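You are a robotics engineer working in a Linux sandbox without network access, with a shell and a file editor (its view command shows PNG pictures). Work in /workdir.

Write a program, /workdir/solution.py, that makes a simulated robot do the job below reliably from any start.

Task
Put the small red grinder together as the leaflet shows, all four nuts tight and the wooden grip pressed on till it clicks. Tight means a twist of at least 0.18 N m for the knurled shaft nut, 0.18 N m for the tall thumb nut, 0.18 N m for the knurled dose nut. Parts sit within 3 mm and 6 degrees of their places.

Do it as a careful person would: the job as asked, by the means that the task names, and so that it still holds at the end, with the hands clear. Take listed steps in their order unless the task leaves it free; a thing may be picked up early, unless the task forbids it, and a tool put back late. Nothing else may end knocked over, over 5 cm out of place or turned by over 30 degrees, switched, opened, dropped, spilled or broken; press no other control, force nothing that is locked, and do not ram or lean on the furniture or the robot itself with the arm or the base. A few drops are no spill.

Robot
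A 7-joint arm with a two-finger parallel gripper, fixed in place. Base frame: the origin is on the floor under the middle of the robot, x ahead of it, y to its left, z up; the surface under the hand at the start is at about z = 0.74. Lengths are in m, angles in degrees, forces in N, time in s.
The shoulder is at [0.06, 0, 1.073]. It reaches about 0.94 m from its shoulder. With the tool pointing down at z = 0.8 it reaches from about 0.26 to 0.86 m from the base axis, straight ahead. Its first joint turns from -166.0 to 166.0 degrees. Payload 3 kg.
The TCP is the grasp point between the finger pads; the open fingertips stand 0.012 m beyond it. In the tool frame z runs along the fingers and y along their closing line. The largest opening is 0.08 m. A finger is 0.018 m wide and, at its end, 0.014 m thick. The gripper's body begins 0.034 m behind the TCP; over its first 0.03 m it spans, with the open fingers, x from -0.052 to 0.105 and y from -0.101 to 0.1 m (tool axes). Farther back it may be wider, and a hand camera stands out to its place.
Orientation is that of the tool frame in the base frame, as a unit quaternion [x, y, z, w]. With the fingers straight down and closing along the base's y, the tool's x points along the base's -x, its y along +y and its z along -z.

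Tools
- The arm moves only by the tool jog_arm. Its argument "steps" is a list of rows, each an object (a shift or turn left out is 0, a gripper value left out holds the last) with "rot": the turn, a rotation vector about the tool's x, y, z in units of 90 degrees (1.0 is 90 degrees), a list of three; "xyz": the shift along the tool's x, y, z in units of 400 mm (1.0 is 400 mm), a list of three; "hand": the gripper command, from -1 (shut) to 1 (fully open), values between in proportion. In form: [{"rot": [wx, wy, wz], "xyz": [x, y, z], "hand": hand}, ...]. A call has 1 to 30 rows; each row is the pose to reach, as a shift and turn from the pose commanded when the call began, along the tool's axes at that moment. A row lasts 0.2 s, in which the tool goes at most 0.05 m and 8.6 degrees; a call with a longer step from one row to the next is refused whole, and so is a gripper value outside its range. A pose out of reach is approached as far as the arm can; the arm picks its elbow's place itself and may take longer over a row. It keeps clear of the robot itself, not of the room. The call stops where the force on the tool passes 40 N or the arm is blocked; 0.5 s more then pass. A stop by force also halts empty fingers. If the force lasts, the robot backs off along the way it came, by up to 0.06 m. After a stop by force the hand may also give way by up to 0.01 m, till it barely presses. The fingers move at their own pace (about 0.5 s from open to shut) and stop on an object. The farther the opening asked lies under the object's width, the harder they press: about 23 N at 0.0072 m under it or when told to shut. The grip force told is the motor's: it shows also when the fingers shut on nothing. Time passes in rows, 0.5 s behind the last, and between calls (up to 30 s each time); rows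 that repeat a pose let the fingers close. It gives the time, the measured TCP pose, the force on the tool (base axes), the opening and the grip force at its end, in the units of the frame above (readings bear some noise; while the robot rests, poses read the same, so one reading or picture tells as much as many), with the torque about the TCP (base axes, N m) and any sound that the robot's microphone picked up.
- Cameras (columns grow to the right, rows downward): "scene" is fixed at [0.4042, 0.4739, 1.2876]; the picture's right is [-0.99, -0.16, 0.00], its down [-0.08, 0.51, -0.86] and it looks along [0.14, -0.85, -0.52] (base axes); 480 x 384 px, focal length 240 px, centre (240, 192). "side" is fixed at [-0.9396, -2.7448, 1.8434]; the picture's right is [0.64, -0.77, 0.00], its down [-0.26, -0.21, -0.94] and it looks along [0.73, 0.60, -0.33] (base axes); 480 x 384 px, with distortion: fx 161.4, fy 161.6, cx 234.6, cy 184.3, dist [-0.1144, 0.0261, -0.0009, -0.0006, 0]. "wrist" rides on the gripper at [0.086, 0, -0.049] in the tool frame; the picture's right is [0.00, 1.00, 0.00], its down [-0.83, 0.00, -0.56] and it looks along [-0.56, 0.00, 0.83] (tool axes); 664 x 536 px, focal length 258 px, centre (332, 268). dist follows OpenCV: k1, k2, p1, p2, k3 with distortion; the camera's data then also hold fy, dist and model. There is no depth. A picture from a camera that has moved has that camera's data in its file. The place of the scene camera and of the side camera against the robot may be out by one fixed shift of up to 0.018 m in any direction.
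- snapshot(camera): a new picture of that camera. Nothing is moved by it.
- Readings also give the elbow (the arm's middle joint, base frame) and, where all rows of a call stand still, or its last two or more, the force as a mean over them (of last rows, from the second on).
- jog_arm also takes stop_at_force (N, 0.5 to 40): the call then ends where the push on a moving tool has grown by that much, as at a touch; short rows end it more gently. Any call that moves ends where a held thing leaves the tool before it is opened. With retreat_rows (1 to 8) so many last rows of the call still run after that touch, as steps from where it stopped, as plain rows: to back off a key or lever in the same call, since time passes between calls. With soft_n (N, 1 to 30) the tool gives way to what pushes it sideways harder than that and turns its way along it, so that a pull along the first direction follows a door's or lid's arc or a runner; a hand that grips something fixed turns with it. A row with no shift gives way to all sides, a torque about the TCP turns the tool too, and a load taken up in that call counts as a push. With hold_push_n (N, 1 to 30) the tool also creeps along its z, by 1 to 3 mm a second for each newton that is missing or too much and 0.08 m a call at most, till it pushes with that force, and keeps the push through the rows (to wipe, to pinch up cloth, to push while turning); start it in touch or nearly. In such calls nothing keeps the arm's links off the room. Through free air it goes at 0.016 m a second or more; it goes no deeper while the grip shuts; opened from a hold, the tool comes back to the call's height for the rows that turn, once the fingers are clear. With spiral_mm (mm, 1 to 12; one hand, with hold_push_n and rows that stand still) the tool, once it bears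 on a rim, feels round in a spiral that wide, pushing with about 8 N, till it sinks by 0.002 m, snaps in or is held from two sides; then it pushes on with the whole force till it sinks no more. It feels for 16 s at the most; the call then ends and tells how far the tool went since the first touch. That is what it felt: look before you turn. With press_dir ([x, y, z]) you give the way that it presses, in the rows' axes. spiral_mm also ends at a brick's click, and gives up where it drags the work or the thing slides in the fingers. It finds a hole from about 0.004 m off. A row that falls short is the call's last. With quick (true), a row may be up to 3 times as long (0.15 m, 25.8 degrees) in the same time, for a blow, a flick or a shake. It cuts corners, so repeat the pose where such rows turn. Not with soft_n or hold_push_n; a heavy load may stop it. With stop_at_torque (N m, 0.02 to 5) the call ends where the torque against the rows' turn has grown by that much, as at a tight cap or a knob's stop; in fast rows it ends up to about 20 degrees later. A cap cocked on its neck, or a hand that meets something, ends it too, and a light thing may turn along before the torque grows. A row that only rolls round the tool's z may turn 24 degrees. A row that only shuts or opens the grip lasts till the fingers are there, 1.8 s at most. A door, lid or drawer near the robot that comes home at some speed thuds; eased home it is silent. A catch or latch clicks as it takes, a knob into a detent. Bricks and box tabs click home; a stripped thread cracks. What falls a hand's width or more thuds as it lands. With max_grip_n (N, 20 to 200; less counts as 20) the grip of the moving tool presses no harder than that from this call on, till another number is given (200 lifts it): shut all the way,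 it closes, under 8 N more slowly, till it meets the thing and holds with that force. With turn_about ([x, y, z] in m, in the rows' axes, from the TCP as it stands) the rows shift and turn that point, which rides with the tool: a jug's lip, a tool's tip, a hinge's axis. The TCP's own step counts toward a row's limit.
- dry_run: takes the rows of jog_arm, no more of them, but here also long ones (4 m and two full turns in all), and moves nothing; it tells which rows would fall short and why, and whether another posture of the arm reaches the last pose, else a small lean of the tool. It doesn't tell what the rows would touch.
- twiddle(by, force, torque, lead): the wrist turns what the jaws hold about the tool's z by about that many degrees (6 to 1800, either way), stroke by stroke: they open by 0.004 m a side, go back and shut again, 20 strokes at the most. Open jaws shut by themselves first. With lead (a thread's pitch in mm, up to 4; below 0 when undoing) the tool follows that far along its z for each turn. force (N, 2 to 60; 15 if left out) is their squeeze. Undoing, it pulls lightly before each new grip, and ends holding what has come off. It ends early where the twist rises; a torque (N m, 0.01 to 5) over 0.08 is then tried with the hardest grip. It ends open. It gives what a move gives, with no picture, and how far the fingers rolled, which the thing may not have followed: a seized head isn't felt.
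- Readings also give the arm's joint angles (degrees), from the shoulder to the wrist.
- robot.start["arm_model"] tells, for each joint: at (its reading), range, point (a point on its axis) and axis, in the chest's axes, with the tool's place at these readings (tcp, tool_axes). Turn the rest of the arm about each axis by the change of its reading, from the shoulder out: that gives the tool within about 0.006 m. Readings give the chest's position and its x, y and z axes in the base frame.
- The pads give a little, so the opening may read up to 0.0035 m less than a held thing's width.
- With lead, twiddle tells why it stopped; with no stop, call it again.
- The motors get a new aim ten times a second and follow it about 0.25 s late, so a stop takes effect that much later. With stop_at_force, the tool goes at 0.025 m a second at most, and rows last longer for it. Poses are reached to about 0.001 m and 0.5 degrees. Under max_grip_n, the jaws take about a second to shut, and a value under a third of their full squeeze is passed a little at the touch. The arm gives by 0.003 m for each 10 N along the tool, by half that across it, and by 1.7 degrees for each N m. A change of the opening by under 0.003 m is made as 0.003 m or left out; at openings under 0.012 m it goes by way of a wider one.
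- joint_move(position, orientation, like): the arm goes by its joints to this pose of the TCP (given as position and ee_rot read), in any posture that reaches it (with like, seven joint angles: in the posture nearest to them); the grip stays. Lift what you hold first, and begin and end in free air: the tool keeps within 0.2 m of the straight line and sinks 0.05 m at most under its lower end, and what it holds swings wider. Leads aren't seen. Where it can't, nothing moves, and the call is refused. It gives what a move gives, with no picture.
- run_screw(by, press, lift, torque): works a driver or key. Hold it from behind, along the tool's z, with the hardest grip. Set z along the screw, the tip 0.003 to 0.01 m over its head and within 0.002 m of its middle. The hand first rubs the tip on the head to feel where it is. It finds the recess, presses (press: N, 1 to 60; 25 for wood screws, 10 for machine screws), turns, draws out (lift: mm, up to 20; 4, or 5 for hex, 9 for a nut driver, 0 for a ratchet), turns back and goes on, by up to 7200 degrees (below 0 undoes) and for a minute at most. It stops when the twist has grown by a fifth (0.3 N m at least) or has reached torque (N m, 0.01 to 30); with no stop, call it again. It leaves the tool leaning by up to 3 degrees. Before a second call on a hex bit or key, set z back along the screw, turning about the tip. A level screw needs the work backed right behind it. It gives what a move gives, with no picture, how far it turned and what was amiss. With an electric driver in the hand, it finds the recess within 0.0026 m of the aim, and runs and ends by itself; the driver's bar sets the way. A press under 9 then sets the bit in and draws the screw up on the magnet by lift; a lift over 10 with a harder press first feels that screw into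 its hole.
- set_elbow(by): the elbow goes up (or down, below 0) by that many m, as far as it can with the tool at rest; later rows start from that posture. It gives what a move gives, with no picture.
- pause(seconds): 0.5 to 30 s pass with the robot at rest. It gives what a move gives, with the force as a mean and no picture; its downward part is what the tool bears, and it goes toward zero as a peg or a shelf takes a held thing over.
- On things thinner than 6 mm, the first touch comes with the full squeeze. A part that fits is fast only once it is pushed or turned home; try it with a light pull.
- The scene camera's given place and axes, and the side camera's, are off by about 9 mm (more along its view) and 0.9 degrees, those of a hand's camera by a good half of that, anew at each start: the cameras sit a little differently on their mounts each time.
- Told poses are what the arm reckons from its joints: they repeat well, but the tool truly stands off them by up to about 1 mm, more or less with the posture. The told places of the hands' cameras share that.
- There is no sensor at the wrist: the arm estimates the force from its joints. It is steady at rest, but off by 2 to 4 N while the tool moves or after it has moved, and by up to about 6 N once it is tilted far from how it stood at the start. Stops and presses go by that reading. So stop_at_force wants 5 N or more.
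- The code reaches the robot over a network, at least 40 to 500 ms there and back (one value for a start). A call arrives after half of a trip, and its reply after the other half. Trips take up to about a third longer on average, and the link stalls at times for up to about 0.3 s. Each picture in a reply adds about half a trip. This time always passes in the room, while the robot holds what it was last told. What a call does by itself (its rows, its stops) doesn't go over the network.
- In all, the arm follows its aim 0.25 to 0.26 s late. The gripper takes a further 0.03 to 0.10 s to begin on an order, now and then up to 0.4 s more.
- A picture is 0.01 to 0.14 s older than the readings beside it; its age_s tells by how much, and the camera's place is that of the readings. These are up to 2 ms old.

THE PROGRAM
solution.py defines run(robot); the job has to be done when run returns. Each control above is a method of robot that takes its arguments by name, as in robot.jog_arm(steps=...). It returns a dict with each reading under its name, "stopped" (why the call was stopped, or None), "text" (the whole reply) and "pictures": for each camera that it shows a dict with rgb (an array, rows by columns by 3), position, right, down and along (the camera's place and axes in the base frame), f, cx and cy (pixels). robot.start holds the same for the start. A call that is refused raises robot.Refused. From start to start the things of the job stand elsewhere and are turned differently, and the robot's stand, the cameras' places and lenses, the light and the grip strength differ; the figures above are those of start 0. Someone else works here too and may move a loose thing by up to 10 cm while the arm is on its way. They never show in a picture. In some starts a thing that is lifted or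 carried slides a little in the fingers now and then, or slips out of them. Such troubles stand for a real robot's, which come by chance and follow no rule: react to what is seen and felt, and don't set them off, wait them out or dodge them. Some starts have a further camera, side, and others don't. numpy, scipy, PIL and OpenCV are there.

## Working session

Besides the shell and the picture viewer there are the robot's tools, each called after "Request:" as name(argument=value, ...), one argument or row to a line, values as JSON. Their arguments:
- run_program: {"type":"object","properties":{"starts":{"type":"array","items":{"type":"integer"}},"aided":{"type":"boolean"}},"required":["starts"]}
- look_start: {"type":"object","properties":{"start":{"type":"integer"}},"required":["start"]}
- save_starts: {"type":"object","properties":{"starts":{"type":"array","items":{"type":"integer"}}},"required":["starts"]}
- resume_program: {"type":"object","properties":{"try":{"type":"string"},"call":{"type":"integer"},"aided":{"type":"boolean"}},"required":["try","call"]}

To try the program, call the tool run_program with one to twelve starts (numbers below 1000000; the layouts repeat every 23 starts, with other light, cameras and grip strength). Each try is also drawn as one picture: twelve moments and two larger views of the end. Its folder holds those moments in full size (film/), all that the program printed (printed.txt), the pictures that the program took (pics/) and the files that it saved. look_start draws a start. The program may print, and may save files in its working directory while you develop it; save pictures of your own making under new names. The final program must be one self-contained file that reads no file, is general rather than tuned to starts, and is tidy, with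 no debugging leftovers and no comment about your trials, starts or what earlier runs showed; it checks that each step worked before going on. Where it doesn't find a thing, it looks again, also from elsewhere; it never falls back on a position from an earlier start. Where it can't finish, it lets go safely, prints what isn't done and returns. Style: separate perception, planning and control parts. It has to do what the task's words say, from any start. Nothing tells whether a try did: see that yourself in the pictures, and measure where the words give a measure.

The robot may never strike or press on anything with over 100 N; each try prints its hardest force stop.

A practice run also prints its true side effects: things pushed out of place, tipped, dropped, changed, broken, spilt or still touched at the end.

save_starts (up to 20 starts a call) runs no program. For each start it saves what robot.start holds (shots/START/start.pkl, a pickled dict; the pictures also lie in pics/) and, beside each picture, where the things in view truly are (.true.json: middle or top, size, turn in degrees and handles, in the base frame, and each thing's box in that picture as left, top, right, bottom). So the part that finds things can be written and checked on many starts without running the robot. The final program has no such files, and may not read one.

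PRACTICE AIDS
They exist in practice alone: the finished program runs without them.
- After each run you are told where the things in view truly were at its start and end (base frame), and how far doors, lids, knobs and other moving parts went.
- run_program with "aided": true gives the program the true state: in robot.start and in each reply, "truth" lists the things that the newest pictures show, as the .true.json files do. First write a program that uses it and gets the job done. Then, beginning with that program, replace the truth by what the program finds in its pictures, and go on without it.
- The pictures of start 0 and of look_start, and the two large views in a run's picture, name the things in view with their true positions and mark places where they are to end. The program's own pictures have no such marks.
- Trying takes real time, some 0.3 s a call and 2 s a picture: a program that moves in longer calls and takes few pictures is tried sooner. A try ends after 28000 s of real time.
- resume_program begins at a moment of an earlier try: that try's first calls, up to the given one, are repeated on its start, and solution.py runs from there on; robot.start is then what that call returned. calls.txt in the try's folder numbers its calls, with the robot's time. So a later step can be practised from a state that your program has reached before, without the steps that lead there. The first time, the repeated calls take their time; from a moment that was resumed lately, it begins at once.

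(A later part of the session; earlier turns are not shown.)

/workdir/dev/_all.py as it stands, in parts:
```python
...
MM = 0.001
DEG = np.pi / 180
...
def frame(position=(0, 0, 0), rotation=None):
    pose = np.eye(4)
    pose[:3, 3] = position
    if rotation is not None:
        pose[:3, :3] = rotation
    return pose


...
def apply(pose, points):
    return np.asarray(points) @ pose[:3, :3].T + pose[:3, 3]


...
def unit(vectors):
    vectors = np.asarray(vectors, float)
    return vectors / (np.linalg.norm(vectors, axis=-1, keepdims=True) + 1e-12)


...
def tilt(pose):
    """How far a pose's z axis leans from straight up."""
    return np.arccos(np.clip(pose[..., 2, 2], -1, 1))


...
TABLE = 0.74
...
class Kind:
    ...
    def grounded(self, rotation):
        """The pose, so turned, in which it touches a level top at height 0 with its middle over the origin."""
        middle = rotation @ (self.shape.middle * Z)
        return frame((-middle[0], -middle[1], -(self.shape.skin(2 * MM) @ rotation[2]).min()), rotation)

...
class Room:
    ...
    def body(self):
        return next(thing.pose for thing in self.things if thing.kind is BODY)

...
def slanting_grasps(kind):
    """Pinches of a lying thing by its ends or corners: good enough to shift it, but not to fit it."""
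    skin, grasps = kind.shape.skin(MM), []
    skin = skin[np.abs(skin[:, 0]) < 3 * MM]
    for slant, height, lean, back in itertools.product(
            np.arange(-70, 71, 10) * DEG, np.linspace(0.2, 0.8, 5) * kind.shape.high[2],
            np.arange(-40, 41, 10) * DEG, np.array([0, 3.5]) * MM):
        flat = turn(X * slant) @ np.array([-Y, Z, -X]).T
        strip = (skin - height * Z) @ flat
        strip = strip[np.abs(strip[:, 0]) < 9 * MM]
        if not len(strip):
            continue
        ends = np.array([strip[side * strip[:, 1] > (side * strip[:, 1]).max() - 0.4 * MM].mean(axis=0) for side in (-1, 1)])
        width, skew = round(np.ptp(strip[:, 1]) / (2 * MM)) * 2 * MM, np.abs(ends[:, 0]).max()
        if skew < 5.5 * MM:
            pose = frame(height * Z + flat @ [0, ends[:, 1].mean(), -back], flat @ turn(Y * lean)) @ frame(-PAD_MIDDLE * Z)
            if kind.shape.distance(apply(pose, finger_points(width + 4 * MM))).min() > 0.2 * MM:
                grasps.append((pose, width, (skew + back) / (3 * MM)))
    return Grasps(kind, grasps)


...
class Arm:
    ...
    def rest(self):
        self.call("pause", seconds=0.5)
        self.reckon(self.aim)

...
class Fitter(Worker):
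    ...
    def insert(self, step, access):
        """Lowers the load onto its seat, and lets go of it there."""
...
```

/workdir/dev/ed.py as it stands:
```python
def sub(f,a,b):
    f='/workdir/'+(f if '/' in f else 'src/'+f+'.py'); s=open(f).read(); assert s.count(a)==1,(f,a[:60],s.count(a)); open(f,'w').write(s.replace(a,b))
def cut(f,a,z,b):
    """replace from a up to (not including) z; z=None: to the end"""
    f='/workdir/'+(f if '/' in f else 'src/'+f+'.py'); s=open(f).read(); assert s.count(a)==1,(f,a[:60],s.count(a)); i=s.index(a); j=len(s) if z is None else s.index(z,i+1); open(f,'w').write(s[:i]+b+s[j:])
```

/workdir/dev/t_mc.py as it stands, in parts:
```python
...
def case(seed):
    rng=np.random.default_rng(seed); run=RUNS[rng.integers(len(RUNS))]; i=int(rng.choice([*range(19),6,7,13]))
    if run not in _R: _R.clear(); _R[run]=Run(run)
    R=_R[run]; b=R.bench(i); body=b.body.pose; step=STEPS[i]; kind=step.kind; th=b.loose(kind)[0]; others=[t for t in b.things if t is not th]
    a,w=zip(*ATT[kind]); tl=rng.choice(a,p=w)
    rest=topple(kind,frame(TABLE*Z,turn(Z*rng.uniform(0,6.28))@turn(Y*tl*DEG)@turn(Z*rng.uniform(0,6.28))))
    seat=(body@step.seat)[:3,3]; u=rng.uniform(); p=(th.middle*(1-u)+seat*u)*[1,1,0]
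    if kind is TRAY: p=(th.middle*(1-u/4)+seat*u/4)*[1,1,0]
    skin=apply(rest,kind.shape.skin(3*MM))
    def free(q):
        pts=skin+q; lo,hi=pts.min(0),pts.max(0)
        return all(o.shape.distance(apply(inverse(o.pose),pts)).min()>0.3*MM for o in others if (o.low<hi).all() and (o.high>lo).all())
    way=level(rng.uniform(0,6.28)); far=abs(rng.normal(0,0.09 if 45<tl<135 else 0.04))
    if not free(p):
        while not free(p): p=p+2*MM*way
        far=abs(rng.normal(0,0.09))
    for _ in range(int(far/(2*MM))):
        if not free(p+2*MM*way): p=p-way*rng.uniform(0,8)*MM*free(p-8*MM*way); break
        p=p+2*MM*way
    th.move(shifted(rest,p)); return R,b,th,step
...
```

```bash
cd /workdir && cat src/i_job.py src/g_arm.py
```

```text
class Fitter(Worker):
    """Does the job: fits the parts one by one, and checks each."""

    def __init__(self, robot):
        super().__init__(robot)
        self.placed = {}
        self.begun = set()
        self.home = set()
        self.tried = set()

    def insert(self, step, access):
        """Lowers the load onto its seat, and lets go of it there."""
        arm, bench, body = self.arm, self.bench, self.bench.body.pose
        entry = (body @ step.seat)[2, 3] + step.entry
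        for _ in range(3):
            access, tool, view = self.bring(access, entry + 12 * MM,
                                            lambda grasps: self.planner.seats(self.room, step, body, grasps))
            tool = bench.sighted_body([view], [(self.load.shape, view.tool @ self.load.pose)]) @ inverse(body) @ tool
            depth, dropped = entry - access.thing.pose[2, 3], access.thing.pose[2, 3] > step.landing(body)[2, 3] + MM
            corners = [shifted(tool, corner) for corner in access.held_way[::-1]]
            arm.follow([[shifted((corners + [tool])[0], (depth + 4 * MM) * Z)]])
            goal = shifted(tool, (0 if dropped else -1.5 * MM) * Z)
            passed = list(itertools.takewhile(lambda pose: arm.feel(pose, 8 if corners else 6, 2 * MM, 7 * MM), corners + [goal]))
            self.check_load()
            if arm.pose[2, 3] - tool[2, 3] > 2.5 * MM and not corners:
                tool[2, 3] += np.clip(arm.pose[2, 3] - tool[2, 3] - depth, 0, 6 * MM)  # the rim tells how far the load stands out
                arm.search_hole(8)
                self.check_load()
                arm.feel(frame(np.r_[arm.aim[:2, 3], goal[2, 3]], goal[:3, :3]), step=2 * MM)
            if arm.pose[2, 3] - tool[2, 3] < max(2.5 * MM, depth - 12 * MM) and np.linalg.norm((arm.pose - tool)[:2, 3]) < 6 * MM:
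                return self.leave_on_seat(step, access)
            for pose in passed[::-1]:
                arm.feel(pose, 12)
        self.planner.shunned.append(tool)
        raise Setback(f"the {step.kind.name} does not go in")

    def leave_on_seat(self, step, access):
        self.placed[step] = Thing(step.kind, step.landing(self.bench.body.pose))
        self.release(access, self.placed[step])

    def sits(self, part, step, finished):
        """Looks whether the part is in its place on the grinder. If it is not, it counts as loose or lost.

        A part that spins freely is set straight only once.
        """
        bench, aligned = self.bench, step.keyed or step not in self.tried
        pose = bench.body.pose @ step.seat if finished else step.landing(bench.body.pose)
        self.tried.add(step)
        part.move(pose)
        part.loose, views = False, []
        for count in (2, 1):
            views += self.views(part.points(), 0.13 + part.shape.span, count, views, leans=(46, 34, 58, 22))
            part.move(pose)
            shows = bench.inspect(part, views, step.entry)
            if shows and step.takes(part.pose, pose, finished, aligned):
                part.move(part.pose if step.finish == "push" and not finished else pose)
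                return True
        part.loose = True
        if not shows:
            bench.drop(part)
        return False

    def grasp_nut(self, nut):
        """Lowers the open fingers about a nut; tells whether they got there."""
        opening = 2 * nut.shape.high[0] + 12 * MM
        self.arm.spread(opening)
        return self.arm.feel(self.upright(nut.pose[:3, 3] + (nut.shape.high[2] + 3.5 * MM) * Z, opening, 25 * MM))

    def screw(self, step, nut):
        """Runs a nut down its thread; tells whether it came to be tight."""
        arm, tight, rest = self.arm, False, (nut.pose - self.bench.body.pose @ step.seat)[2, 3]
        if self.grasp_nut(nut):
            start = arm.pose[2, 3]
            for _ in range(5):
                if not tight and start - arm.pose[2, 3] < rest + 2 * MM:
                    tight = arm.twiddle(1800)
            nut.move(shifted(nut.pose, -np.clip(start - arm.pose[2, 3], 0, rest) * Z))
        self.leave((), nut.high[2] + 27 * MM)
        return tight

    def unscrew(self, nut):
        """Undoes a nut that has stuck on its thread."""
        if self.grasp_nut(nut):
            self.arm.twiddle(-1800)
            self.arm.spread(2 * nut.shape.high[0] + 12 * MM)
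        self.leave((), nut.high[2] + 27 * MM)

    def press(self, step, part):
        """Presses a part home with the shut fingers; tells whether it has clicked."""
        arm, top = self.arm, (self.bench.body.pose @ step.seat)[2, 3] + part.shape.high[2]
        arm.spread(0)
        tool = self.upright(np.r_[part.pose[:2, 3], top + 26 * MM], 0, 15 * MM)
        arm.feel(shifted(tool, -15 * MM * Z), step=2 * MM)
        goal = shifted(tool, -25 * MM * Z)
        arm.follow([[goal]], apart(arm.aim, goal)[0] / 29, stop_at_force=30)
        self.leave((), part.high[2] + 20 * MM)
        return bool(arm.sounds)

    def push(self, step, part):
        """Pushes the tray to the end of its rails with the shut fingers; tells whether it got there."""
        arm, body = self.arm, self.bench.body.pose
        strokes, run_up = [], apart(part.pose, body @ step.seat)[0] + 9 * MM
        for place, roll, leans in itertools.product((0, -20, 20), (0, -15, 15, -28, 28), ((0, 10), (0, 18), (10, 25))):
            corner = body @ step.seat @ frame((part.shape.high[0], place * MM, 10 * MM))
            strokes.append([corner @ frame(short * X, turn(X * roll * DEG) @ turn(Y * lean * DEG) @ turn(X * np.pi))
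                            @ frame((9 * MM, 0, -12 * MM)) for short, lean in zip((run_up, 0), leans)])
        (start, end), joints = self.stance(self.room.without(part), strokes, 0)
        arm.spread(0)
        self.travel(shifted(start, 25 * MM * Z), joints)
        if arm.feel(start):
            arm.feel(shifted(end, -8 * MM * body[:3, 0]), 8, 2 * MM)
        home = apart(arm.pose, end)[0] < 6 * MM
        self.leave([12 * MM * body[:3, 0]], part.high[2] + 20 * MM)
        return home

    def deliver(self, step):
        """Brings a step's part to its seat, or does what has to be done first; tells whether it is there."""
        bench, body = self.bench, self.bench.body.pose
        if not bench.loose(step.kind):
            self.given_up = []
            self.seek()
        if not bench.loose(step.kind):
            raise Impasse(f"the {step.kind.name} is not to be seen")
        thing = min(bench.loose(step.kind), key=lambda thing: self.planner.effort(bench.things, thing))
        views = self.examine(thing.points(), 0.17 + thing.shape.span, 2)
        move, direct = self.planner.transfer(self.room, thing, step, body)
        if move is None:
            bench.drop(thing)
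            raise Impasse(f"the hand cannot get at the {step.kind.name}")
        if not direct:
            (self.nudge if isinstance(move, Nudge) else self.shift)(move)
            return False
        self.pick(move.pick, views)
        self.arm.sounds.clear()
        try:
            self.insert(step, move.place)
        except Setback:
            if not self.load or self.holding() or np.linalg.norm((self.carried.pose - step.landing(body))[:2, 3]) > 15 * MM:
                raise
            print(f"the {step.kind.name} has slipped over its seat")
            self.leave_on_seat(step, move.place)
        return True

    def attempt(self, step):
        """Carries a step on from where it was left off; tells whether it is done."""
        if step not in self.placed and not self.deliver(step):
            return False
        part = self.placed[step]
        good = step in self.begun or self.sits(part, step, not step.finish)
        if good and step.finish:
            self.begun.add(step)
            if any(getattr(self, step.finish)(step, part) for _ in range(3)):
                self.home.add(step)
            good = self.sits(part, step, True)
            self.begun.remove(step)
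            if not good and step.finish == "screw" and part in self.bench.things:
                self.unscrew(part)
        del self.placed[step]
        if not good:
            self.home.discard(step)
            raise Setback(f"the {step.kind.name} does not sit right")
        self.bench.fitted[step] = part
        return True

    def persist(self, task, tries):
        """Repeats a task till it tells that it is done, recovering from each setback."""
        while tries > 0:
            try:
                self.recover()
                if task():
                    return True
                tries -= 1
            except (Setback, ValueError, IndexError, cv2.error) as setback:
                print(setback)
                tries -= 6 if isinstance(setback, Impasse) else 1
        return False

    def fit(self, step):
        return self.persist(lambda: self.attempt(step), 18)

    def take_stock(self):
        """Looks for what the survey has missed, and closely at what it showed only faintly."""
        self.seek()
        while self.bench.doubtful:
            thing = self.bench.doubtful.pop()
            if thing in self.bench.things:
                self.examine(thing.points(), 0.17 + thing.shape.span, 2)
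        return True

    def fetch_early(self):
        """Puts aside a part that could not be reached later, over the parts before it; tells whether none is left."""
        for index, step in enumerate(STEPS):
            for thing in self.bench.loose(step.kind):
                if self.planner.walled_in(self.room, thing, STEPS[:index], self.bench.body.pose):
                    wishes = self.room, thing, fitting_grasps(thing.kind)
                    move = self.planner.aside(*wishes) or self.planner.freeing(*wishes) or self.planner.clearing(self.room, thing)
                    if move:
                        self.shift(move)
                        return False
        return True

    def still_sits(self, step):
        """Looks at a fitted part once more, and fits it anew if it has been disturbed."""
        part = self.bench.fitted.get(step)
        if part and not self.sits(part, step, True):
            del self.bench.fitted[step]
        return step in self.bench.fitted or self.attempt(step)

    def assemble(self):
        """Gives the steps that are not done."""
        if not self.persist(self.explore, 20):
            return STEPS
        self.persist(self.take_stock, 5)
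        self.persist(self.fetch_early, 10)
        if all(self.fit(step) for step in STEPS):
            for step in STEPS:
                if step.kind in OUTERMOST:
                    self.persist(functools.partial(self.still_sits, step), 4)
        self.persist(lambda: True, 3)
        return [step for step in STEPS if step not in self.bench.fitted or step.finish and step not in self.home]


def run(robot):
    for step in Fitter(robot).assemble():
        print(f"not done: the {step.kind.name} is not fitted")


# ======================================================================================
# Control
# ======================================================================================

class Setback(Exception):
    """Something went otherwise than planned."""


class Impasse(Setback):
    """A setback that trying again will hardly overcome."""


class Arm:
    """The robot's controls in terms of poses."""

    def __init__(self, robot):
        self.robot = robot
        self.reading = robot.start
        self.aim = self.pose
        self.chain = Chain(robot.start)
        self.mount = Mount()
        self.sounds = []

    @property
    def pose(self):
        return frame(self.reading["position"], Rotation.from_quat(self.reading["ee_rot"]).as_matrix())

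    @property
    def joints(self):
        """The joint angles; of the two sets for the shoulder that give this posture, the usual one."""
        joints = np.radians(self.reading["joint angles"])
        if self.flipped:
            joints[:3] = wrap(joints[0] + np.pi), -joints[1], wrap(joints[2] + np.pi)
        return joints

    @property
    def flipped(self):
        return abs(self.reading["joint angles"][2]) > 100

    @property
    def opening(self):
        return self.reading["opening"]

    @property
    def halted(self):
        return bool(self.reading["stopped"]) or self.said("out of reach")

    def said(self, words):
        return words in self.reading["text"]

    def call(self, control, **arguments):
        try:
            self.reading = getattr(self.robot, control)(**arguments)
        except self.robot.Refused as refusal:
            raise Setback(f"{control} was refused: {refusal}") from refusal
        self.sounds += [self.reading["heard"]] if self.reading.get("heard") else []

    def reckon(self, aim):
        """Keeps track of the commanded pose, which the readings give only with some play."""
        lost = self.halted or self.said("commanded pose is now the measured") or apart(aim, self.pose)[0] > 12 * MM
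        self.aim = self.pose if lost else between(aim, self.pose, [0.5])[0]

    def follow(self, legs, step=35 * MM, **guards):
        """Takes the tool through the poses of each leg, resting between legs; tells whether nothing stopped it."""
        way = [self.aim]
        for leg in legs:
            poses = np.array([way[-1], *leg])
            moves = [apart(first, second) for first, second in zip(poses, poses[1:])]
            rows = np.r_[0, np.cumsum([max(shift / step, swing / (7 * DEG)) + 1e-9 for shift, swing in moves])]
            if rows[-1] * step > 0.05 * MM:
                way += [way[-1]] * 2 * (len(way) > 1)
                for place in np.interp(np.linspace(0, rows[-1], int(rows[-1]) + 2)[1:], rows, np.arange(len(rows))):
                    index = min(int(place), len(leg) - 1)
                    way.append(between(poses[index], poses[index + 1], [place - index])[0])
        for first in range(1, len(way), 30):
            poses = np.array(way[first:first + 30])
            rows = [{"xyz": (move[:3, 3] / 0.4).tolist(), "rot": (turn_vector(move) / (90 * DEG)).tolist()}
                    for move in inverse(self.aim) @ poses]
            self.call("jog_arm", steps=rows, **guards)
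            self.reckon(poses[-1])
            if self.halted:
                return False
        return True

    def raise_elbow(self, joints):
        """Brings the elbow, which drifts sideways as the tool moves, back up to where that posture has it."""
        postures, slack = self.chain.solve(self.aim[None], joints)
        planned, now = self.chain.forward(np.array([postures[0], self.joints]))[1][:, 3]
        if slack[0] > 0 and np.linalg.norm(planned - now) > 60 * MM and planned[2] > now[2] + 5 * MM:
            self.call("set_elbow", by=float(planned[2] - now[2]))
            self.reckon(self.aim)

    def take_posture(self, joints):
        self.call("joint_move", position=self.aim[:3, 3].tolist(), like=np.degrees(joints).tolist(),
                  orientation=Rotation.from_matrix(self.aim[:3, :3]).as_quat().tolist())
        self.reckon(self.aim)

    def feel(self, goal, force=6.0, step=4 * MM, play=2 * MM):
        """Moves slowly and straight toward the goal till something is in the way; tells whether it got there.

        The force is only estimated, so a touch counts once it has been felt twice.
        """
        left = np.inf
        while not self.follow([[goal]], step, stop_at_force=force):
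            before, left = left, apart(self.pose, goal)[0]
            if not 3 * MM < left < before - 2.5 * MM or self.said("left the tool"):
                break
        return apart(self.pose, goal)[0] < play

    def search_hole(self, force):
        """Presses down and feels round in a spiral."""
        self.call("jog_arm", steps=[{}] * 3, hold_push_n=force, spiral_mm=4, press_dir=(-self.aim[2, :3]).tolist())
        self.aim = self.pose

    def twiddle(self, angle):
        """Turns a nut along its thread; tells whether it came to be tight."""
        self.call("twiddle", by=angle, force=20, torque=0.3, lead=np.sign(angle) * PITCH / MM)
        self.aim = self.pose
        return self.said("torque asked for")

    def spread(self, opening):
        self.call("jog_arm", steps=[{"hand": float(np.clip(opening / (40 * MM) - 1, -1, 1))}])

    def rest(self):
        self.call("pause", seconds=0.5)
        self.reckon(self.aim)

    def look(self):
        self.rest()
        return View(self.robot.snapshot(camera="wrist")["pictures"]["wrist"], self.pose, self.opening, self.mount)
```

```bash
cd /workdir && cat src/b_kit.py
```

```text
# The grinder's frame has its origin on the table under the burr shaft, x toward the doser and y
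# toward the lever. A part's frame has its origin in the middle of its foot, z up as it is fitted.

TABLE = 0.74
PITCH = 1.25 * MM
PAD_MIDDLE = 3.4 * MM
TOP_LOW, TOP_HIGH = np.array([-260, -605]) * MM, np.array([284, 605]) * MM

# Colours against the table's: the middle and the width of log green, log red/green and log blue/green.
TINTS = {
    "black": ((-1.5, 0.04, 0.02), (0.7, 0.15, 0.15)), "steel": ((0, 0, 0.01), (1.6, 0.11, 0.13)),
    "brass": ((-0.3, 0.24, -0.78), (1.2, 0.18, 0.32)), "blue": ((-0.6, -0.35, 0.4), (1.2, 0.3, 0.3)),
    "red": ((-0.8, 1.05, -0.03), (1.2, 0.55, 0.25)), "wood": ((-0.1, 0.25, -0.34), (0.9, 0.14, 0.17)),
    "amber": ((-0.28, 0.34, -0.46), (0.8, 0.16, 0.2)), "pale blue": ((-0.1, -0.14, 0.07), (0.7, 0.09, 0.11))}
ANY_TEXTURE, PLAIN, TOOTHED = ((0, 1), (1, 1)), ((0.5, 0.75), (1.15, 0.5)), ((0.45, 0.65), (0.4, 1.4))


def lugs(inner, outer):
    """The two brackets by which a fixture is screwed to the table."""
    return [solid for side in (1, -1) for solid in (
        Block((-11.5, 11.5), (side * inner, side * outer), (0, 2.6)),
        Round(2.6, 6, 4, at=(0, side * (outer - 10)), rims="b"))]


def knob(foot, top, radius):
    return Round(foot, top - 3, radius, rims="b"), Round(top - 3, top, (radius, radius - 1.5), rims="t")


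def finger_blocks(inner, outer):
    """The room that the fingers sweep between two openings."""
    return [Block((-width, width), (side * (inner / 2 / MM + near), side * (outer / 2 / MM + far)), span)
            for side in (1, -1) for width, near, far, span in
            ((9, 0, 14, (-6, 12)), (10.5, 7, 21, (-19, -4)), (11, 13, 27, (-34, -16)))]


HAND = Shape(Block((-22, 22), (-102, 102), (-34, -60)), Block((-31, 31), (-103, 103), (-55, -105)),
             Block((-52, -22), (-19, 19), (-34, -80)),
             Block((24, 52), (-24, 24), (-121, -95), pitch=-34.5), Block((31, 92), (-24, 24), (-66, -100)),
             Round(-170, -105, 46), Block((-30, 30), (-92, 0), (-105, -152)))


class Hold:
    """A stretch of a thing that the fingers can pinch, in mm.

    The pads' middle goes to one of the heights, the lowest by choice, and the fingers stay above the floor.
    It may stop short of the axis by one of the backs. Places lie off the axis, on a wall; turns is the
    number of ways round the axis that are tried.
    """

    def __init__(self, width, span, heights, floor=-99, backs=(0,), places=((0, 0),), turns=36, cost=0.0):
        self.width = width * MM
        self.span = np.array(span) * MM
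        self.heights = np.array(heights) * MM
        self.floor = floor * MM
        self.backs = np.array(backs) * MM
        self.places = np.array(places) * MM
        self.turns = turns
        self.cost = cost


def wall(radius):
    return (0, radius), (0, -radius)


class Kind:
    """A kind of thing on the table.

    It has a drawing, a colour, and looks the same so many times in a turn (folds; 0 if it is round). textures weigh
    a match by how busy its top or its underside looks. A thing that rolls may lie or stand on its head from the start.
    The spare holds serve only to turn it over when it has fallen.
    """

    def __init__(self, name, tint, folds, *solids, holds=(), spare_holds=(), rolls=False, reversible=False,
                 textures=(ANY_TEXTURE, ANY_TEXTURE)):
        self.name = name
        self.tint = tint
        self.folds = folds
        self.shape = Shape(*solids)
        self.holds = holds
        self.spare_holds = spare_holds
        self.rolls = rolls
        self.reversible = reversible
        self.textures = textures

    def centre(self):
        """Its centre of mass."""
        cells = np.mgrid[tuple(map(slice, self.shape.low, self.shape.high, [41j] * 3))].reshape(3, -1).T
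        return cells[self.shape.distance(cells) < 0].mean(axis=0)

    def grounded(self, rotation):
        """The pose, so turned, in which it touches a level top at height 0 with its middle over the origin."""
        middle = rotation @ (self.shape.middle * Z)
        return frame((-middle[0], -middle[1], -(self.shape.skin(2 * MM) @ rotation[2]).min()), rotation)

    def resting(self, degrees):
        return self.grounded(turn(Y * degrees * DEG))

    def tips_to(self, rotations):
        """For a full circle of rotations, the tilt at which it comes to rest when it is let go at each."""
        heights = -((self.shape.skin(2 * MM) - self.centre) @ rotations[:, 2].T).min(axis=0)
        here = every = np.arange(len(rotations))
        for _ in every:
            around = (here[:, None] + [0, -1, 1]) % len(every)
            here = around[every, heights[around].argmin(axis=1)]
        return tilt(rotations[here])

    def settled(self, pose):
        """The pose in which it comes to rest on the table when it is let go at the given one."""
        spot = np.r_[apply(pose, self.shape.middle)[:2], TABLE]
        if pose[2, 2] > 0.9:
            return frame(spot, turn(Z * heading(pose[:3, 0]))) @ self.resting(0)
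        return frame(spot, turn(Z * heading(pose[:3, 2]))) @ self.resting(90)


class Thing:
    """A thing on the table, as last seen."""

    def __init__(self, kind, pose, loose=False):
        self.kind = kind
        self.loose = loose
        self.move(pose)

    def move(self, pose):
        self.pose = pose
        corners = apply(pose, np.vstack([solid.hull() for solid in self.shape.solids]))
        self.low, self.high = corners.min(axis=0), corners.max(axis=0)

    @property
    def shape(self):
        return self.kind.shape

    @property
    def middle(self):
        return apply(self.pose, self.shape.middle)

    @property
    def lying(self):
        return abs(self.pose[2, 2]) < 0.7

    def versions(self):
        """A copy of the thing, and if its ends are alike, one taken the other way up."""
        flipped = self.pose @ frame(self.shape.high[2] * Z, turn(X * np.pi))
        return [Thing(self.kind, pose) for pose in [self.pose] + [flipped] * self.kind.reversible]

    def points(self):
        return apply(self.pose, self.shape.skin(self.shape.span / 2))


BODY = Kind(
    "grinder body", "red", 1,
    Block((-73.7, 198), (-73.7, 73.7), (0, 16)),
    Round(16, 133, 66, rims="b"), Round(133, 145, 66.8),
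    Round(145, 160, 4.7, rims="b"), Round(160, 174, 3.9, rims="t"),
    *(Round(145, 189, 3.8, at=(0, side * 54)) for side in (1, -1)),
    Block((62.2, 70.2), (-14.3, 14.3), (100, 176.4)), Block((31.5, 62.2), (-10.7, 10.7), (145, 162.5)),
    Round(86, 100, 48, at=(112, 0), rims="b"), Round(100, 108, 48, bore=45.3, at=(112, 0), rims="t"),
    Round(100, 157, 4, at=(112, 0)),
    Block((103.4, 120.6), (40, 100), (85, 90)), Round(90, 102, 2.8, at=(112, 90)),
    *(Block((72, 184), (side * 51.2, side * 60.2), (16, 24), edges="x") for side in (1, -1)),
    *(Block((184, 196), (side * 52, side * 60.2), (16, 24), edges="") for side in (1, -1)),
    Block((72, 79), (-60, 60), (16, 24), edges=""),
    *(Block((58, 135), (side * 29, side * 35), (47, 53), edges="") for side in (1, -1)),
    *lugs(74, 97))
EASEL = Kind("easel", "steel", 1,
             Block((-190, 0), (-209, 209), (0, 3)), Block((-3, 0), (-209, 209), (0, 305), pitch=-30),
             *(Block((-174, -171), (side * 122, side * 127), (-55, 163), pitch=17, edges="") for side in (1, -1)))
NEXT_TABLE = Kind("things on the next table", "wood", 1, Block((-300, 300), (-790, -680), (0, 100)))
RACK = Kind("rack", "wood", 2, Block((-19.5, 19.5), (-105, 105), (0, 10.3)), *lugs(105, 127),
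            *(Round(10.3, 20, 3, at=(0, 55 * place), rims="") for place in (-1.5, -0.5, 0.5, 1.5)))
STAND = Kind("ring stand", "wood", 2, Round(0, 16, 36, bore=22), *lugs(35, 56))
CARRIER = Kind("burr carrier", "steel", 3, Round(0, 8, 25.5), Round(8, 15, 12, bore=4.8),
               *(Block((25, 28.5), (-2, 2), (7, 8), yaw=120 * lug) for lug in range(3)),
               holds=[Hold(24, (8, 15), [17], floor=8), Hold(51, (0, 8), [9], floor=0, cost=0.5)],
               textures=(PLAIN, PLAIN))
RING = Kind("burr ring", "steel", 0, Round(0, 9, 25, bore=12.8),
            holds=[Hold(50, (0, 9), [9, 12.5, 14], floor=0)], textures=(TOOTHED, PLAIN))
SHAFT_NUT = Kind("shaft nut", "brass", 0, Round(0, 14, 15, bore=4.1), reversible=True,
                 holds=[Hold(30, (0, 14), [10, 16], floor=0)])
SPRING = Kind("spring", "blue", 0, Round(1.2, 20.8, 6.5, bore=4.8), Block((5, 6), (-0.5, 0.5), (0, 22), edges=""),
              rolls=True, reversible=True, holds=[Hold(14, (0, 22), [12, 17, 22], backs=(0, 4, 6, 8))])
HOUSING = Kind("burr housing", "brass", 1, Round(0, 34, 35.9), Round(34, 50, 27, bore=22.7),
               *(Block((-10, 10), (side * 34, side * 64), (21.5, 25.8)) for side in (1, -1)),
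               *(Round(25.8, 25.85, 4.4, at=(0, side * 54), rims="t") for side in (1, -1)),
               holds=[Hold(54, (34, 50), [44, 50], floor=34)], spare_holds=[Hold(72, (0, 20), [5], turns=12, cost=1)])
THUMB_NUT = Kind("thumb nut", "black", 0, Round(0, 24, 8), Round(24, 38, 13), rolls=True,
                 holds=[Hold(26, (24, 38), [31, 36], backs=(0, 3)), Hold(16, (0, 24), [5, 10], backs=(0, 4), cost=1.5)])
STAR = Kind("doser star", "steel", 6, Round(0, 20, 11, bore=4.4),
            *(Block((10, 37), (-1.5, 1.5), (0, 12), yaw=30 + 60 * vane) for vane in range(6)),
            holds=[Hold(22, (12, 20), [21.5], floor=12)],
            spare_holds=[Hold(3, (0, 12), [2], places=((30, 0), (34, 0), (-30, 0), (-34, 0)), turns=12)])
PLATE = Kind("dose plate", "brass", 0, Round(0, 3, 29), Round(3, 14, 11, bore=4.4),
             holds=[Hold(22, (3, 14), [13, 17], floor=3)], spare_holds=[Hold(58, (0, 3), [5])])
SWEEPER = Kind("sweeper", "steel", 2, Round(0, 12, 11, bore=4.4),
               *(Block((-2, 2), (side * 10, side * 34), (0, 7)) for side in (1, -1)),
               holds=[Hold(22, (0, 12), [10, 15], floor=0)],
               spare_holds=[Hold(68, (0, 7), [7], turns=4, cost=1), Hold(22, (7, 12), [16.8], cost=3)])
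DOSE_NUT = Kind("dose nut", "red", 0, Round(0, 18, 14, bore=4.1), reversible=True,
                holds=[Hold(28, (0, 18), [12, 19], floor=0)])
GLASS = Kind("doser glass", "pale blue", 1, Round(0, 78, 43, bore=40, gap=28),
             *(Block((40, 43), (-1, 1), (0, 78), yaw=side * 28) for side in (1, -1)),
             reversible=True, holds=[Hold(4, (0, 78), [68, 73], places=wall(41))],
             spare_holds=[Hold(5.5, (0, 78), [70, 74], places=wall(40.4))])
GRIP = Kind("wooden grip", "wood", 0, Round(0, 13, 9.1, rims="b"), Round(13, 27.5, (9.1, 12.2), rims=""),
            Round(27.5, 33.7, (12.2, 11), rims="t"), Round(33.7, 36, (11, 4), rims=""), rolls=True,
            holds=[Hold(24, (22, 33), [27, 31], backs=(0, 3)), Hold(18, (0, 14), [1, 5], backs=(0, 4), cost=1.5)])
SMALL_LID = Kind("small lid", "steel", 0, Round(0, 6, 39, rims="b"), Round(6, 9, 44), *knob(9, 30, 8),
                 holds=[Hold(16, (9, 28), [20, 26, 30], floor=9)])
HOPPER = Kind("hopper", "amber", 0, Round(0, 10, 19, bore=14, rims="b"), Round(10, 20, 22, bore=14, rims=""),
              Round(20, 61, (22, 55), bore=(18, 52.5), rims=""), Round(61, 98, 55, bore=52.5, rims="t"),
              holds=[Hold(3.3, (61, 98), [88, 93], places=wall(53.4))],
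              spare_holds=[Hold(4.5, (80, 98), [93], places=wall(52.9), cost=0.5), Hold(44, (10, 20), [9, 5], cost=2)])
GUARD = Kind("finger guard", "black", 0, Round(0, 37, 20, rims=""), Round(37, 40, 30), *knob(40, 75, 7),
             holds=[Hold(14, (40, 73), [64, 71], floor=40)], spare_holds=[Hold(60, (37, 40), [42], cost=1)])
LARGE_LID = Kind("large lid", "black", 0, Round(0, 6, 51, rims="b"), Round(6, 9, 56), *knob(9, 30, 8),
                 holds=[Hold(16, (9, 28), [20, 26, 30], floor=9)])
TRAY = Kind("grounds tray", "black", 2, Block((-56, 56), (-48, 48), (0, 2.5), edges=""),
            *(Block((-54, 54), (side * inner, side * 49.7), (2.5, 15.6), edges=edges)
              for side in (1, -1) for inner, edges in ((47.5, ""), (49.6, "x"))),
            *(Block((side * inner, side * 57.7), (-46, 46), (2.5, 15.6), edges=edges)
              for side in (1, -1) for inner, edges in ((55.5, ""), (57.6, "y"))),
            holds=[Hold(2.5, (2, 16), [12.5], floor=4.5, turns=2, cost=0.02 * (40 - abs(along)),
                        places=((along, 48.7), (along, -48.7))) for along in (-40, -25, 0, 25, 40)])


# All that is to be found besides the body and the easels, the easiest first.
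INVENTORY = (TRAY, LARGE_LID, HOPPER, GLASS, SMALL_LID, HOUSING, RACK, STAND, GUARD, PLATE, CARRIER, RING, STAR,
             SWEEPER, SHAFT_NUT, DOSE_NUT, THUMB_NUT, THUMB_NUT, GRIP, SPRING, SPRING)


class Step:
    """One part of the leaflet, in mm in the grinder's frame.

    The part meets its shaft or socket `entry` above its seat. It comes straight down or by one of the ways (corners,
    counted from the end), and is left `proud` or `short` of its seat; finish names what takes it the rest of the way.
    It may be let go one of the drops too high. A keyed part has to face the right way; the others spin freely.
    """

    def __init__(self, kind, seat, entry, proud=0, short=0, finish=None, yaw=0, keyed=False, drops=(0, 4, 8), ways=((),)):
        self.kind = kind
        self.seat = frame(np.array(seat) * MM, turn(Z * yaw * DEG))
        self.entry = entry * MM
        self.offset = np.array([short, 0, proud]) * MM
        self.finish = finish
        self.keyed = keyed
        self.drops = np.array(drops) * MM
        self.ways = [np.array(way) * MM for way in ways]

    def landing(self, body):
        return body @ shifted(self.seat, self.offset)

    def takes(self, pose, wanted, finished, aligned):
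        """Whether a pose is near enough to the wanted one. Till it is finished, a part may stand off more."""
        off, shape = inverse(wanted) @ pose, self.kind.shape
        shift = (apply(off, shape.middle) - shape.middle) / (np.array([4, 4, 2.8]) * MM + 0.4 * self.offset * (not finished))
        if self.finish == "push":  # rails guide it and the push feels its end, so it is mainly amiss if it rides high
            shift *= [0.5, 0.7, 1 if shift[2] > 0 else 0.5]
        swing, most = turn_vector(off), (5 if finished else 9) * DEG
        return (np.linalg.norm(shift) < 1 and np.hypot(*swing[:2]) < min(most, 3 * MM / shape.high[1])
                and abs(swing[2]) * bool(self.kind.folds) * aligned < most)


STEPS = (
    Step(CARRIER, (0, 0, 145), 29),
    Step(RING, (0, 0, 153), 21),
    Step(SHAFT_NUT, (0, 0, 162), 12, proud=7, finish="screw", drops=(0,)),
    *(Step(SPRING, (0, side * 54, 145), 44, drops=(0, 6, 12, 18)) for side in (1, -1)),
    Step(HOUSING, (0, 0, 147), 27, keyed=True),
    *(Step(THUMB_NUT, (0, side * 54, 173), 16, proud=7, finish="screw", drops=(0,)) for side in (1, -1)),
    Step(STAR, (112, 0, 100), 57),
    Step(PLATE, (112, 0, 120), 37),
    Step(SWEEPER, (112, 0, 134), 23),
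    Step(DOSE_NUT, (112, 0, 146), 11, proud=7, finish="screw", drops=(0,)),
    Step(GLASS, (112, 0, 100), 77, yaw=180, keyed=True),
    Step(GRIP, (112, 90, 90), 12, proud=4, finish="press", drops=(0,)),
    Step(SMALL_LID, (112, 0, 172), 6),
    Step(HOPPER, (0, 0, 184), 13),
    Step(GUARD, (0, 0, 198), 85, drops=(0, 4, 8, 14)),
    Step(LARGE_LID, (0, 0, 276), 6),
    Step(TRAY, (137, 0, 16), 17, short=39, finish="push", keyed=True, drops=(0,),
         ways=[((0, 0, 1.5), (28, side * 3.5, 1.5), (28, -side * 2.5, 1.5), (28, -side * 2.5, 17), (28, side * 104, 17))
               for side in (1, -1)]))


# The parts with lugs, vanes or blades that turn freely on their shafts.
SPINNERS = (CARRIER, STAR, SWEEPER)
# The parts that stay in sight and that later work might disturb.
OUTERMOST = (GRIP, SMALL_LID, LARGE_LID)
```

```bash
cd /workdir && cat dev/t_why.py dev/build.py dev/inject.py dev/trip.py dev/t_right.py | head -220; ls runs | tail -30
```

```text
from t_plan import *
def why(P,F,th,grasps):
    others=Room(F).without(th)
    for site in P.picks(others,th,grasps):
        ok=np.isfinite(site.costs); tools=site.tools[ok]; widths=np.broadcast_to(grasps.widths[:,None],ok.shape)[ok]; near=others.about(th.middle)
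        back=-60*MM*tools[:,:3,2]
        hand=placed(tools,HAND_POINTS); h=near.clears(hand,3.5)|near.clears(hand,3.5,(back,))
        f=np.zeros(len(tools),bool); fl=f.copy(); fo=f.copy()
        for w in np.unique(widths):
            i=widths==w; fp=placed(tools[i],finger_points(float(np.clip(w+5.6*MM,13*MM,80*MM))))
            f[i]=near.clears(fp,1)|near.clears(fp,1,(back[i],)); fl[i]=others.heights(fp)>MM; fo[i]=site.passes(fp,1,())|site.passes(fp,1,(back[i],))
        ho=site.passes(hand,3.5,())|site.passes(hand,3.5,(back,))
        g=h&f&fl&fo&ho
        a=np.isfinite(site.postures(tools[g])[1]).sum() if g.any() else 0
        print('n',len(tools),'floor',fl.sum(),'+own',(fl&fo&ho).sum(),'+hand',(fl&fo&ho&h).sum(),'| +fingers',(fl&fo&ho&f).sum(),'| both',g.sum(),'arm',a,'lifts',len(site.lifts))
if __name__=='__main__':
    R=Run('029_start155'); b=R.bench(4); P=Planner(R.chain()); body=b.body.pose; th=b.loose(SPRING)[0]
    for t in b.things: 
        if np.linalg.norm(t.middle-th.middle)<0.25: print(t.kind.name,np.round(apply(inverse(body),t.middle)*1000),round(tilt(t.pose)/DEG),np.round(body[:3,:3].T@t.pose[:3,2],2))
    for F in (b.things,[t for t in b.things if not t.loose]+[th]):
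        for g in (fitting_grasps(SPRING),*P.makeshifts(th)): why(P,F,th,g)
"""build.py [spy] [stop=N] [resume=RUN:STEP] [extra.py]"""
import sys,glob,pickle,base64
src=''.join(open(f).read() for f in sorted(glob.glob('src/*.py')))
for a in sys.argv[1:]:
    if a=='spy': src+='\n\n'+open('dev/spy.py').read()
    elif a.startswith('stop='): src+=f'\nSTOP={a[5:]}\n'
    elif a.startswith('resume='):
        run,step=a[7:].split(':'); S=pickle.load(open(f'runs/{run}/trace.pkl','rb'))['states'][step if step=='end' else int(step)]; S['step']=99 if step=='end' else int(step)
        src+=f'\nimport base64\nRESUME=pickle.loads(base64.b64decode({base64.b64encode(pickle.dumps(S))!r}))\n'; print('resume call',S['n'])
    else: src+='\n\n'+open(a).read()
compile(src,'solution.py','exec')
open('solution.py','w').write(src); print(len(src.splitlines()),'lines')
# ---- dev only: lets go of the load on purpose during a carry, to get falls to practise on ----
DROP=dict(armed=None,done=False,at=None)
_call=Arm.call
def _inj_call(arm,control,**kw):
    d=DROP['armed']
    if d is not None and control=='jog_arm' and F.load is not None and len(kw['steps'])>0 and 'xyz' in kw['steps'][0]:
        rows=kw['steps']; P=[arm.aim@frame(np.array(r['xyz'])*0.4,turn(np.array(r['rot'])*90*DEG))@F.load.pose for r in rows]
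        near=[i for i,p in enumerate(P) if np.linalg.norm((apply(p,F.load.shape.middle)-d[0])[:2])<=d[1]]
        if near:
            i=max(near[0]-1,0); DROP.update(armed=None,done=True,at=P[near[0]][:3,3])
            rows=[dict(r,hand=float(min(1,(arm.opening+0.01)/0.04-1))) if j>=i else r for j,r in enumerate(rows[:i+3])]
            _call(arm,control,steps=rows); _call(arm,'jog_arm',steps=[{}]*2,stop_at_force=30); log(' INJECTED drop at',B(DROP['at']))
            arm.aim=arm.aim@frame(np.array(rows[-1]['xyz'])*0.4,turn(np.array(rows[-1]['rot'])*90*DEG))
            _call(arm,'jog_arm',steps=[{'hand':-1}]); arm.reading=dict(arm.reading,stopped='the held thing left the tool'); return
    _call(arm,control,**kw)
Arm.call=_inj_call
def _seed(robot): return np.random.default_rng(int(robot.start['pictures']['wrist']['rgb'].astype(np.int64).sum())%2**31)
# ---- dev only: drops some parts once each on the way to the grinder, and lets the program recover ----
_T={}; _fit1=Fitter.fit; _ins=Fitter.insert
def _tripfit(f,step):
    i=STEPS.index(step)
    if not _T:
        rng=_T['rng']=_seed(f.arm.robot); k=int(rng.choice(K0S)); _T['steps']=[j for j in range(k,k+NDROP) if j<19 and j not in (4,7)]; log('TRIP',_T['steps'])
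    if i>max(_T['steps']): raise SystemExit
    _T['now']=i in _T['steps']; _sb[0]=0
    r=_fit1(f,step)
    if i in _T['steps']: log('RESULT',i,step.kind.name,r)
    return r
def _tripins(f,step,access):
    if _T['now']: _T['now']=False; DROP['armed']=(access.thing.middle,_T['rng'].uniform(0.008,0.16)+0.15*(step.kind is TRAY))
    try: return _ins(f,step,access)
    finally: DROP['armed']=None
Fitter.fit=_tripfit; Fitter.insert=_tripins
K0S=[0,0,2,5,8,8,10,12,14]; NDROP=4
from t_plan import *
def topple(kind,pose):
    P=kind.shape.skin(2*MM)-kind.centre; R=pose[:3,:3]; h=lambda R:-(P@R[2]).min()
    steps=[turn(level(a)*1.5*DEG) for a in np.arange(0,360,15)*DEG]
    for _ in range(300):
        n=min((s@R for s in steps),key=h)
        if h(n)>h(R)-1e-6: break
        R=n
    return frame(np.r_[apply(pose,kind.shape.middle)[:2],TABLE])@kind.grounded(R)
CASES=[(CARRIER,180,0),(CARRIER,150,0),(RING,180,0),(SHAFT_NUT,90,0),(HOUSING,90,10),(HOUSING,180,0),(STAR,180,0),(STAR,160,20),(STAR,90,0),(PLATE,180,0),(PLATE,140,0),(SWEEPER,180,0),(SWEEPER,90,0),(DOSE_NUT,90,0),(GLASS,90,0),(GLASS,90,100),(HOPPER,60,0),(HOPPER,90,0),(GUARD,70,0),(GUARD,120,0),(SMALL_LID,150,0),(THUMB_NUT,180,0),(GRIP,180,0)]
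if __name__=='__main__':
  k=int(sys.argv[1]); rng=np.random.default_rng(k)
  for c in (map(int,sys.argv[2:]) if sys.argv[2:] else range(len(CASES))):
    kind,tl,spin=CASES[c]
    d=pickle.load(open(f'runs/007_start{k}/shots.pkl','rb')); body=d['body']; F=found(k); P=Planner(Chain(d['start']))
    for t in F: t.loose=bool(t.kind.holds)
    for step in STEPS:
        th=next(t for t in F if t.kind is step.kind and t.loose)
        if step.kind is kind: break
        th.move(body@step.seat); th.loose=False
    spot=P.spare_spot(Room(F).without(th),th)
    th.move(topple(kind,frame(spot,turn(Z*rng.uniform(0,6.28))@turn(Y*tl*DEG)@turn(Z*spin*DEG)))); out=f'{c} {kind.name}'
    for n in range(5):
        th.move(max(th.versions(),key=lambda v:v.pose[2,2]).pose)
        t0=time.time(); mv,direct=P.transfer(Room(F),th,step,body); out+=f' | {tilt(th.pose)/DEG:.0f}: '
        if mv is None: out+='NONE'; break
        out+=f"{mv.cost:.0f}[{desc(mv.pick,body)} w{mv.pick.width*1000:.0f}>{desc(mv.place,body).split()[1]} t{tilt(mv.place.thing.pose)/DEG:.0f} z{(mv.place.thing.low[2]-TABLE)*1000:.0f}] {time.time()-t0:.0f}s"
        if direct: break
        p=mv.place.thing; min(F,key=lambda t:np.linalg.norm(t.middle-mv.pick.thing.middle)).move(topple(p.kind,p.pose))
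    print(out,flush=True)
026_start60
027_start106
027_start129
027_start167
027_start75
027_start83
028_start138
028_start139
028_start140
028_start141
028_start142
028_start143
028_start145
028_start146
028_start147
028_start148
028_start152
028_start190
029_start149
029_start150
029_start151
029_start153
029_start154
029_start155
029_start156
029_start157
029_start158
029_start159
029_start160
029_start175
```

```bash
cd /workdir && cp -r src dev/src_ctx14 && python3 - <<'E'
import sys; sys.path.insert(0,'dev')
from ed import *
sub('f_plan',"np.arange(-40, 41, 10) * DEG, np.array([0, 3.5]) * MM):","np.arange(-40, 41, 10) * DEG, np.array([0, 3.5, 6]) * MM):")
s=open('dev/t_mc.py').read()
s=s.replace("    seat=(body@step.seat)[:3,3];","    if not kind.folds and tilt(rest)>0.1 and tilt(rest)<3.0:\n        z=rest[:3,2]; y=unit(np.cross(Z,z)); rest=frame(TABLE*Z)@kind.grounded(np.array([np.cross(y,z),y,z]).T)\n    seat=(body@step.seat)[:3,3];")
open('dev/t_mc.py','w').write(s)
s=open('dev/t_right.py').read()
s=s.replace("    return frame(np.r_[apply(pose","    if not kind.folds and 0.1<tilt(R)<3.0:\n        z=R[:,2]; y=unit(np.cross(Z,z)); R=np.array([np.cross(y,z),y,z]).T\n    return frame(np.r_[apply(pose")
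open('dev/t_right.py','w').write(s)
E
(timeout 550 python3 dev/t_mc.py 36 156 182 > v/mc1.txt 2>&1 & timeout 550 python3 dev/t_mc.py 152 291 > v/mc2.txt 2>&1; timeout 200 python3 dev/t_why.py; wait; cat v/mc1.txt v/mc2.txt)
```

```text
grinder body [62.  2. 95.] 0 [0. 0. 1.]
hopper [-123. -194.   49.] 0 [0. 0. 1.]
ring stand [ -30. -200.    8.] 0 [ 0. -0.  1.]
doser star [-169.   80.   11.] 0 [ 0. -0.  1.]
thumb nut [ 205. -107.   13.] 89 [0.2  0.98 0.01]
thumb nut [  31. -127.   13.] 89 [ 1.   -0.    0.01]
wooden grip [  28. -205.   11.] 81 [-0.92  0.35  0.15]
burr carrier [  2.  -0. 152.] 0 [0. 0. 1.]
burr ring [  0.   0. 157.] 0 [0. 0. 1.]
shaft nut [  0.   0. 169.] 0 [0. 0. 1.]
spring [-33. -96.   7.] 87 [-0.21  0.98  0.05]
spring [  0.  54. 156.] 0 [0. 0. 1.]
n 904 floor 192 +own 192 +hand 0 | +fingers 38 | both 0 arm 0 lifts 9
n 889 floor 159 +own 159 +hand 0 | +fingers 79 | both 0 arm 0 lifts 9
n 7399 floor 726 +own 726 +hand 0 | +fingers 7 | both 0 arm 0 lifts 9
n 7325 floor 727 +own 727 +hand 0 | +fingers 7 | both 0 arm 0 lifts 9
n 1252 floor 62 +own 62 +hand 0 | +fingers 0 | both 0 arm 0 lifts 9
n 1252 floor 62 +own 62 +hand 0 | +fingers 0 | both 0 arm 0 lifts 9
n 904 floor 192 +own 192 +hand 0 | +fingers 38 | both 0 arm 0 lifts 9
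n 889 floor 159 +own 159 +hand 0 | +fingers 79 | both 0 arm 0 lifts 9
n 7399 floor 726 +own 726 +hand 0 | +fingers 7 | both 0 arm 0 lifts 9
n 7325 floor 727 +own 727 +hand 0 | +fingers 7 | both 0 arm 0 lifts 9
n 1252 floor 62 +own 62 +hand 0 | +fingers 0 | both 0 arm 0 lifts 9
n 1252 floor 62 +own 62 +hand 0 | +fingers 0 | both 0 arm 0 lifts 9
36 147 spring [210 -53   6] | 90:  c8 t90 50s | 90:  c9 t0 5s OK
156 175 spring [ 151 -102    6] | 90:  c16 t90 16s | 90:  c8 t0 3s OK
182 157 spring [179 -85   6] | 90:  c7 t90 40s | 90:  c8 t0 5s OK
152 154 spring [ 66 -87   7] | 90: NONE 140s
291 139 spring [ 55 -86   6] | 90: NONE 126s
```

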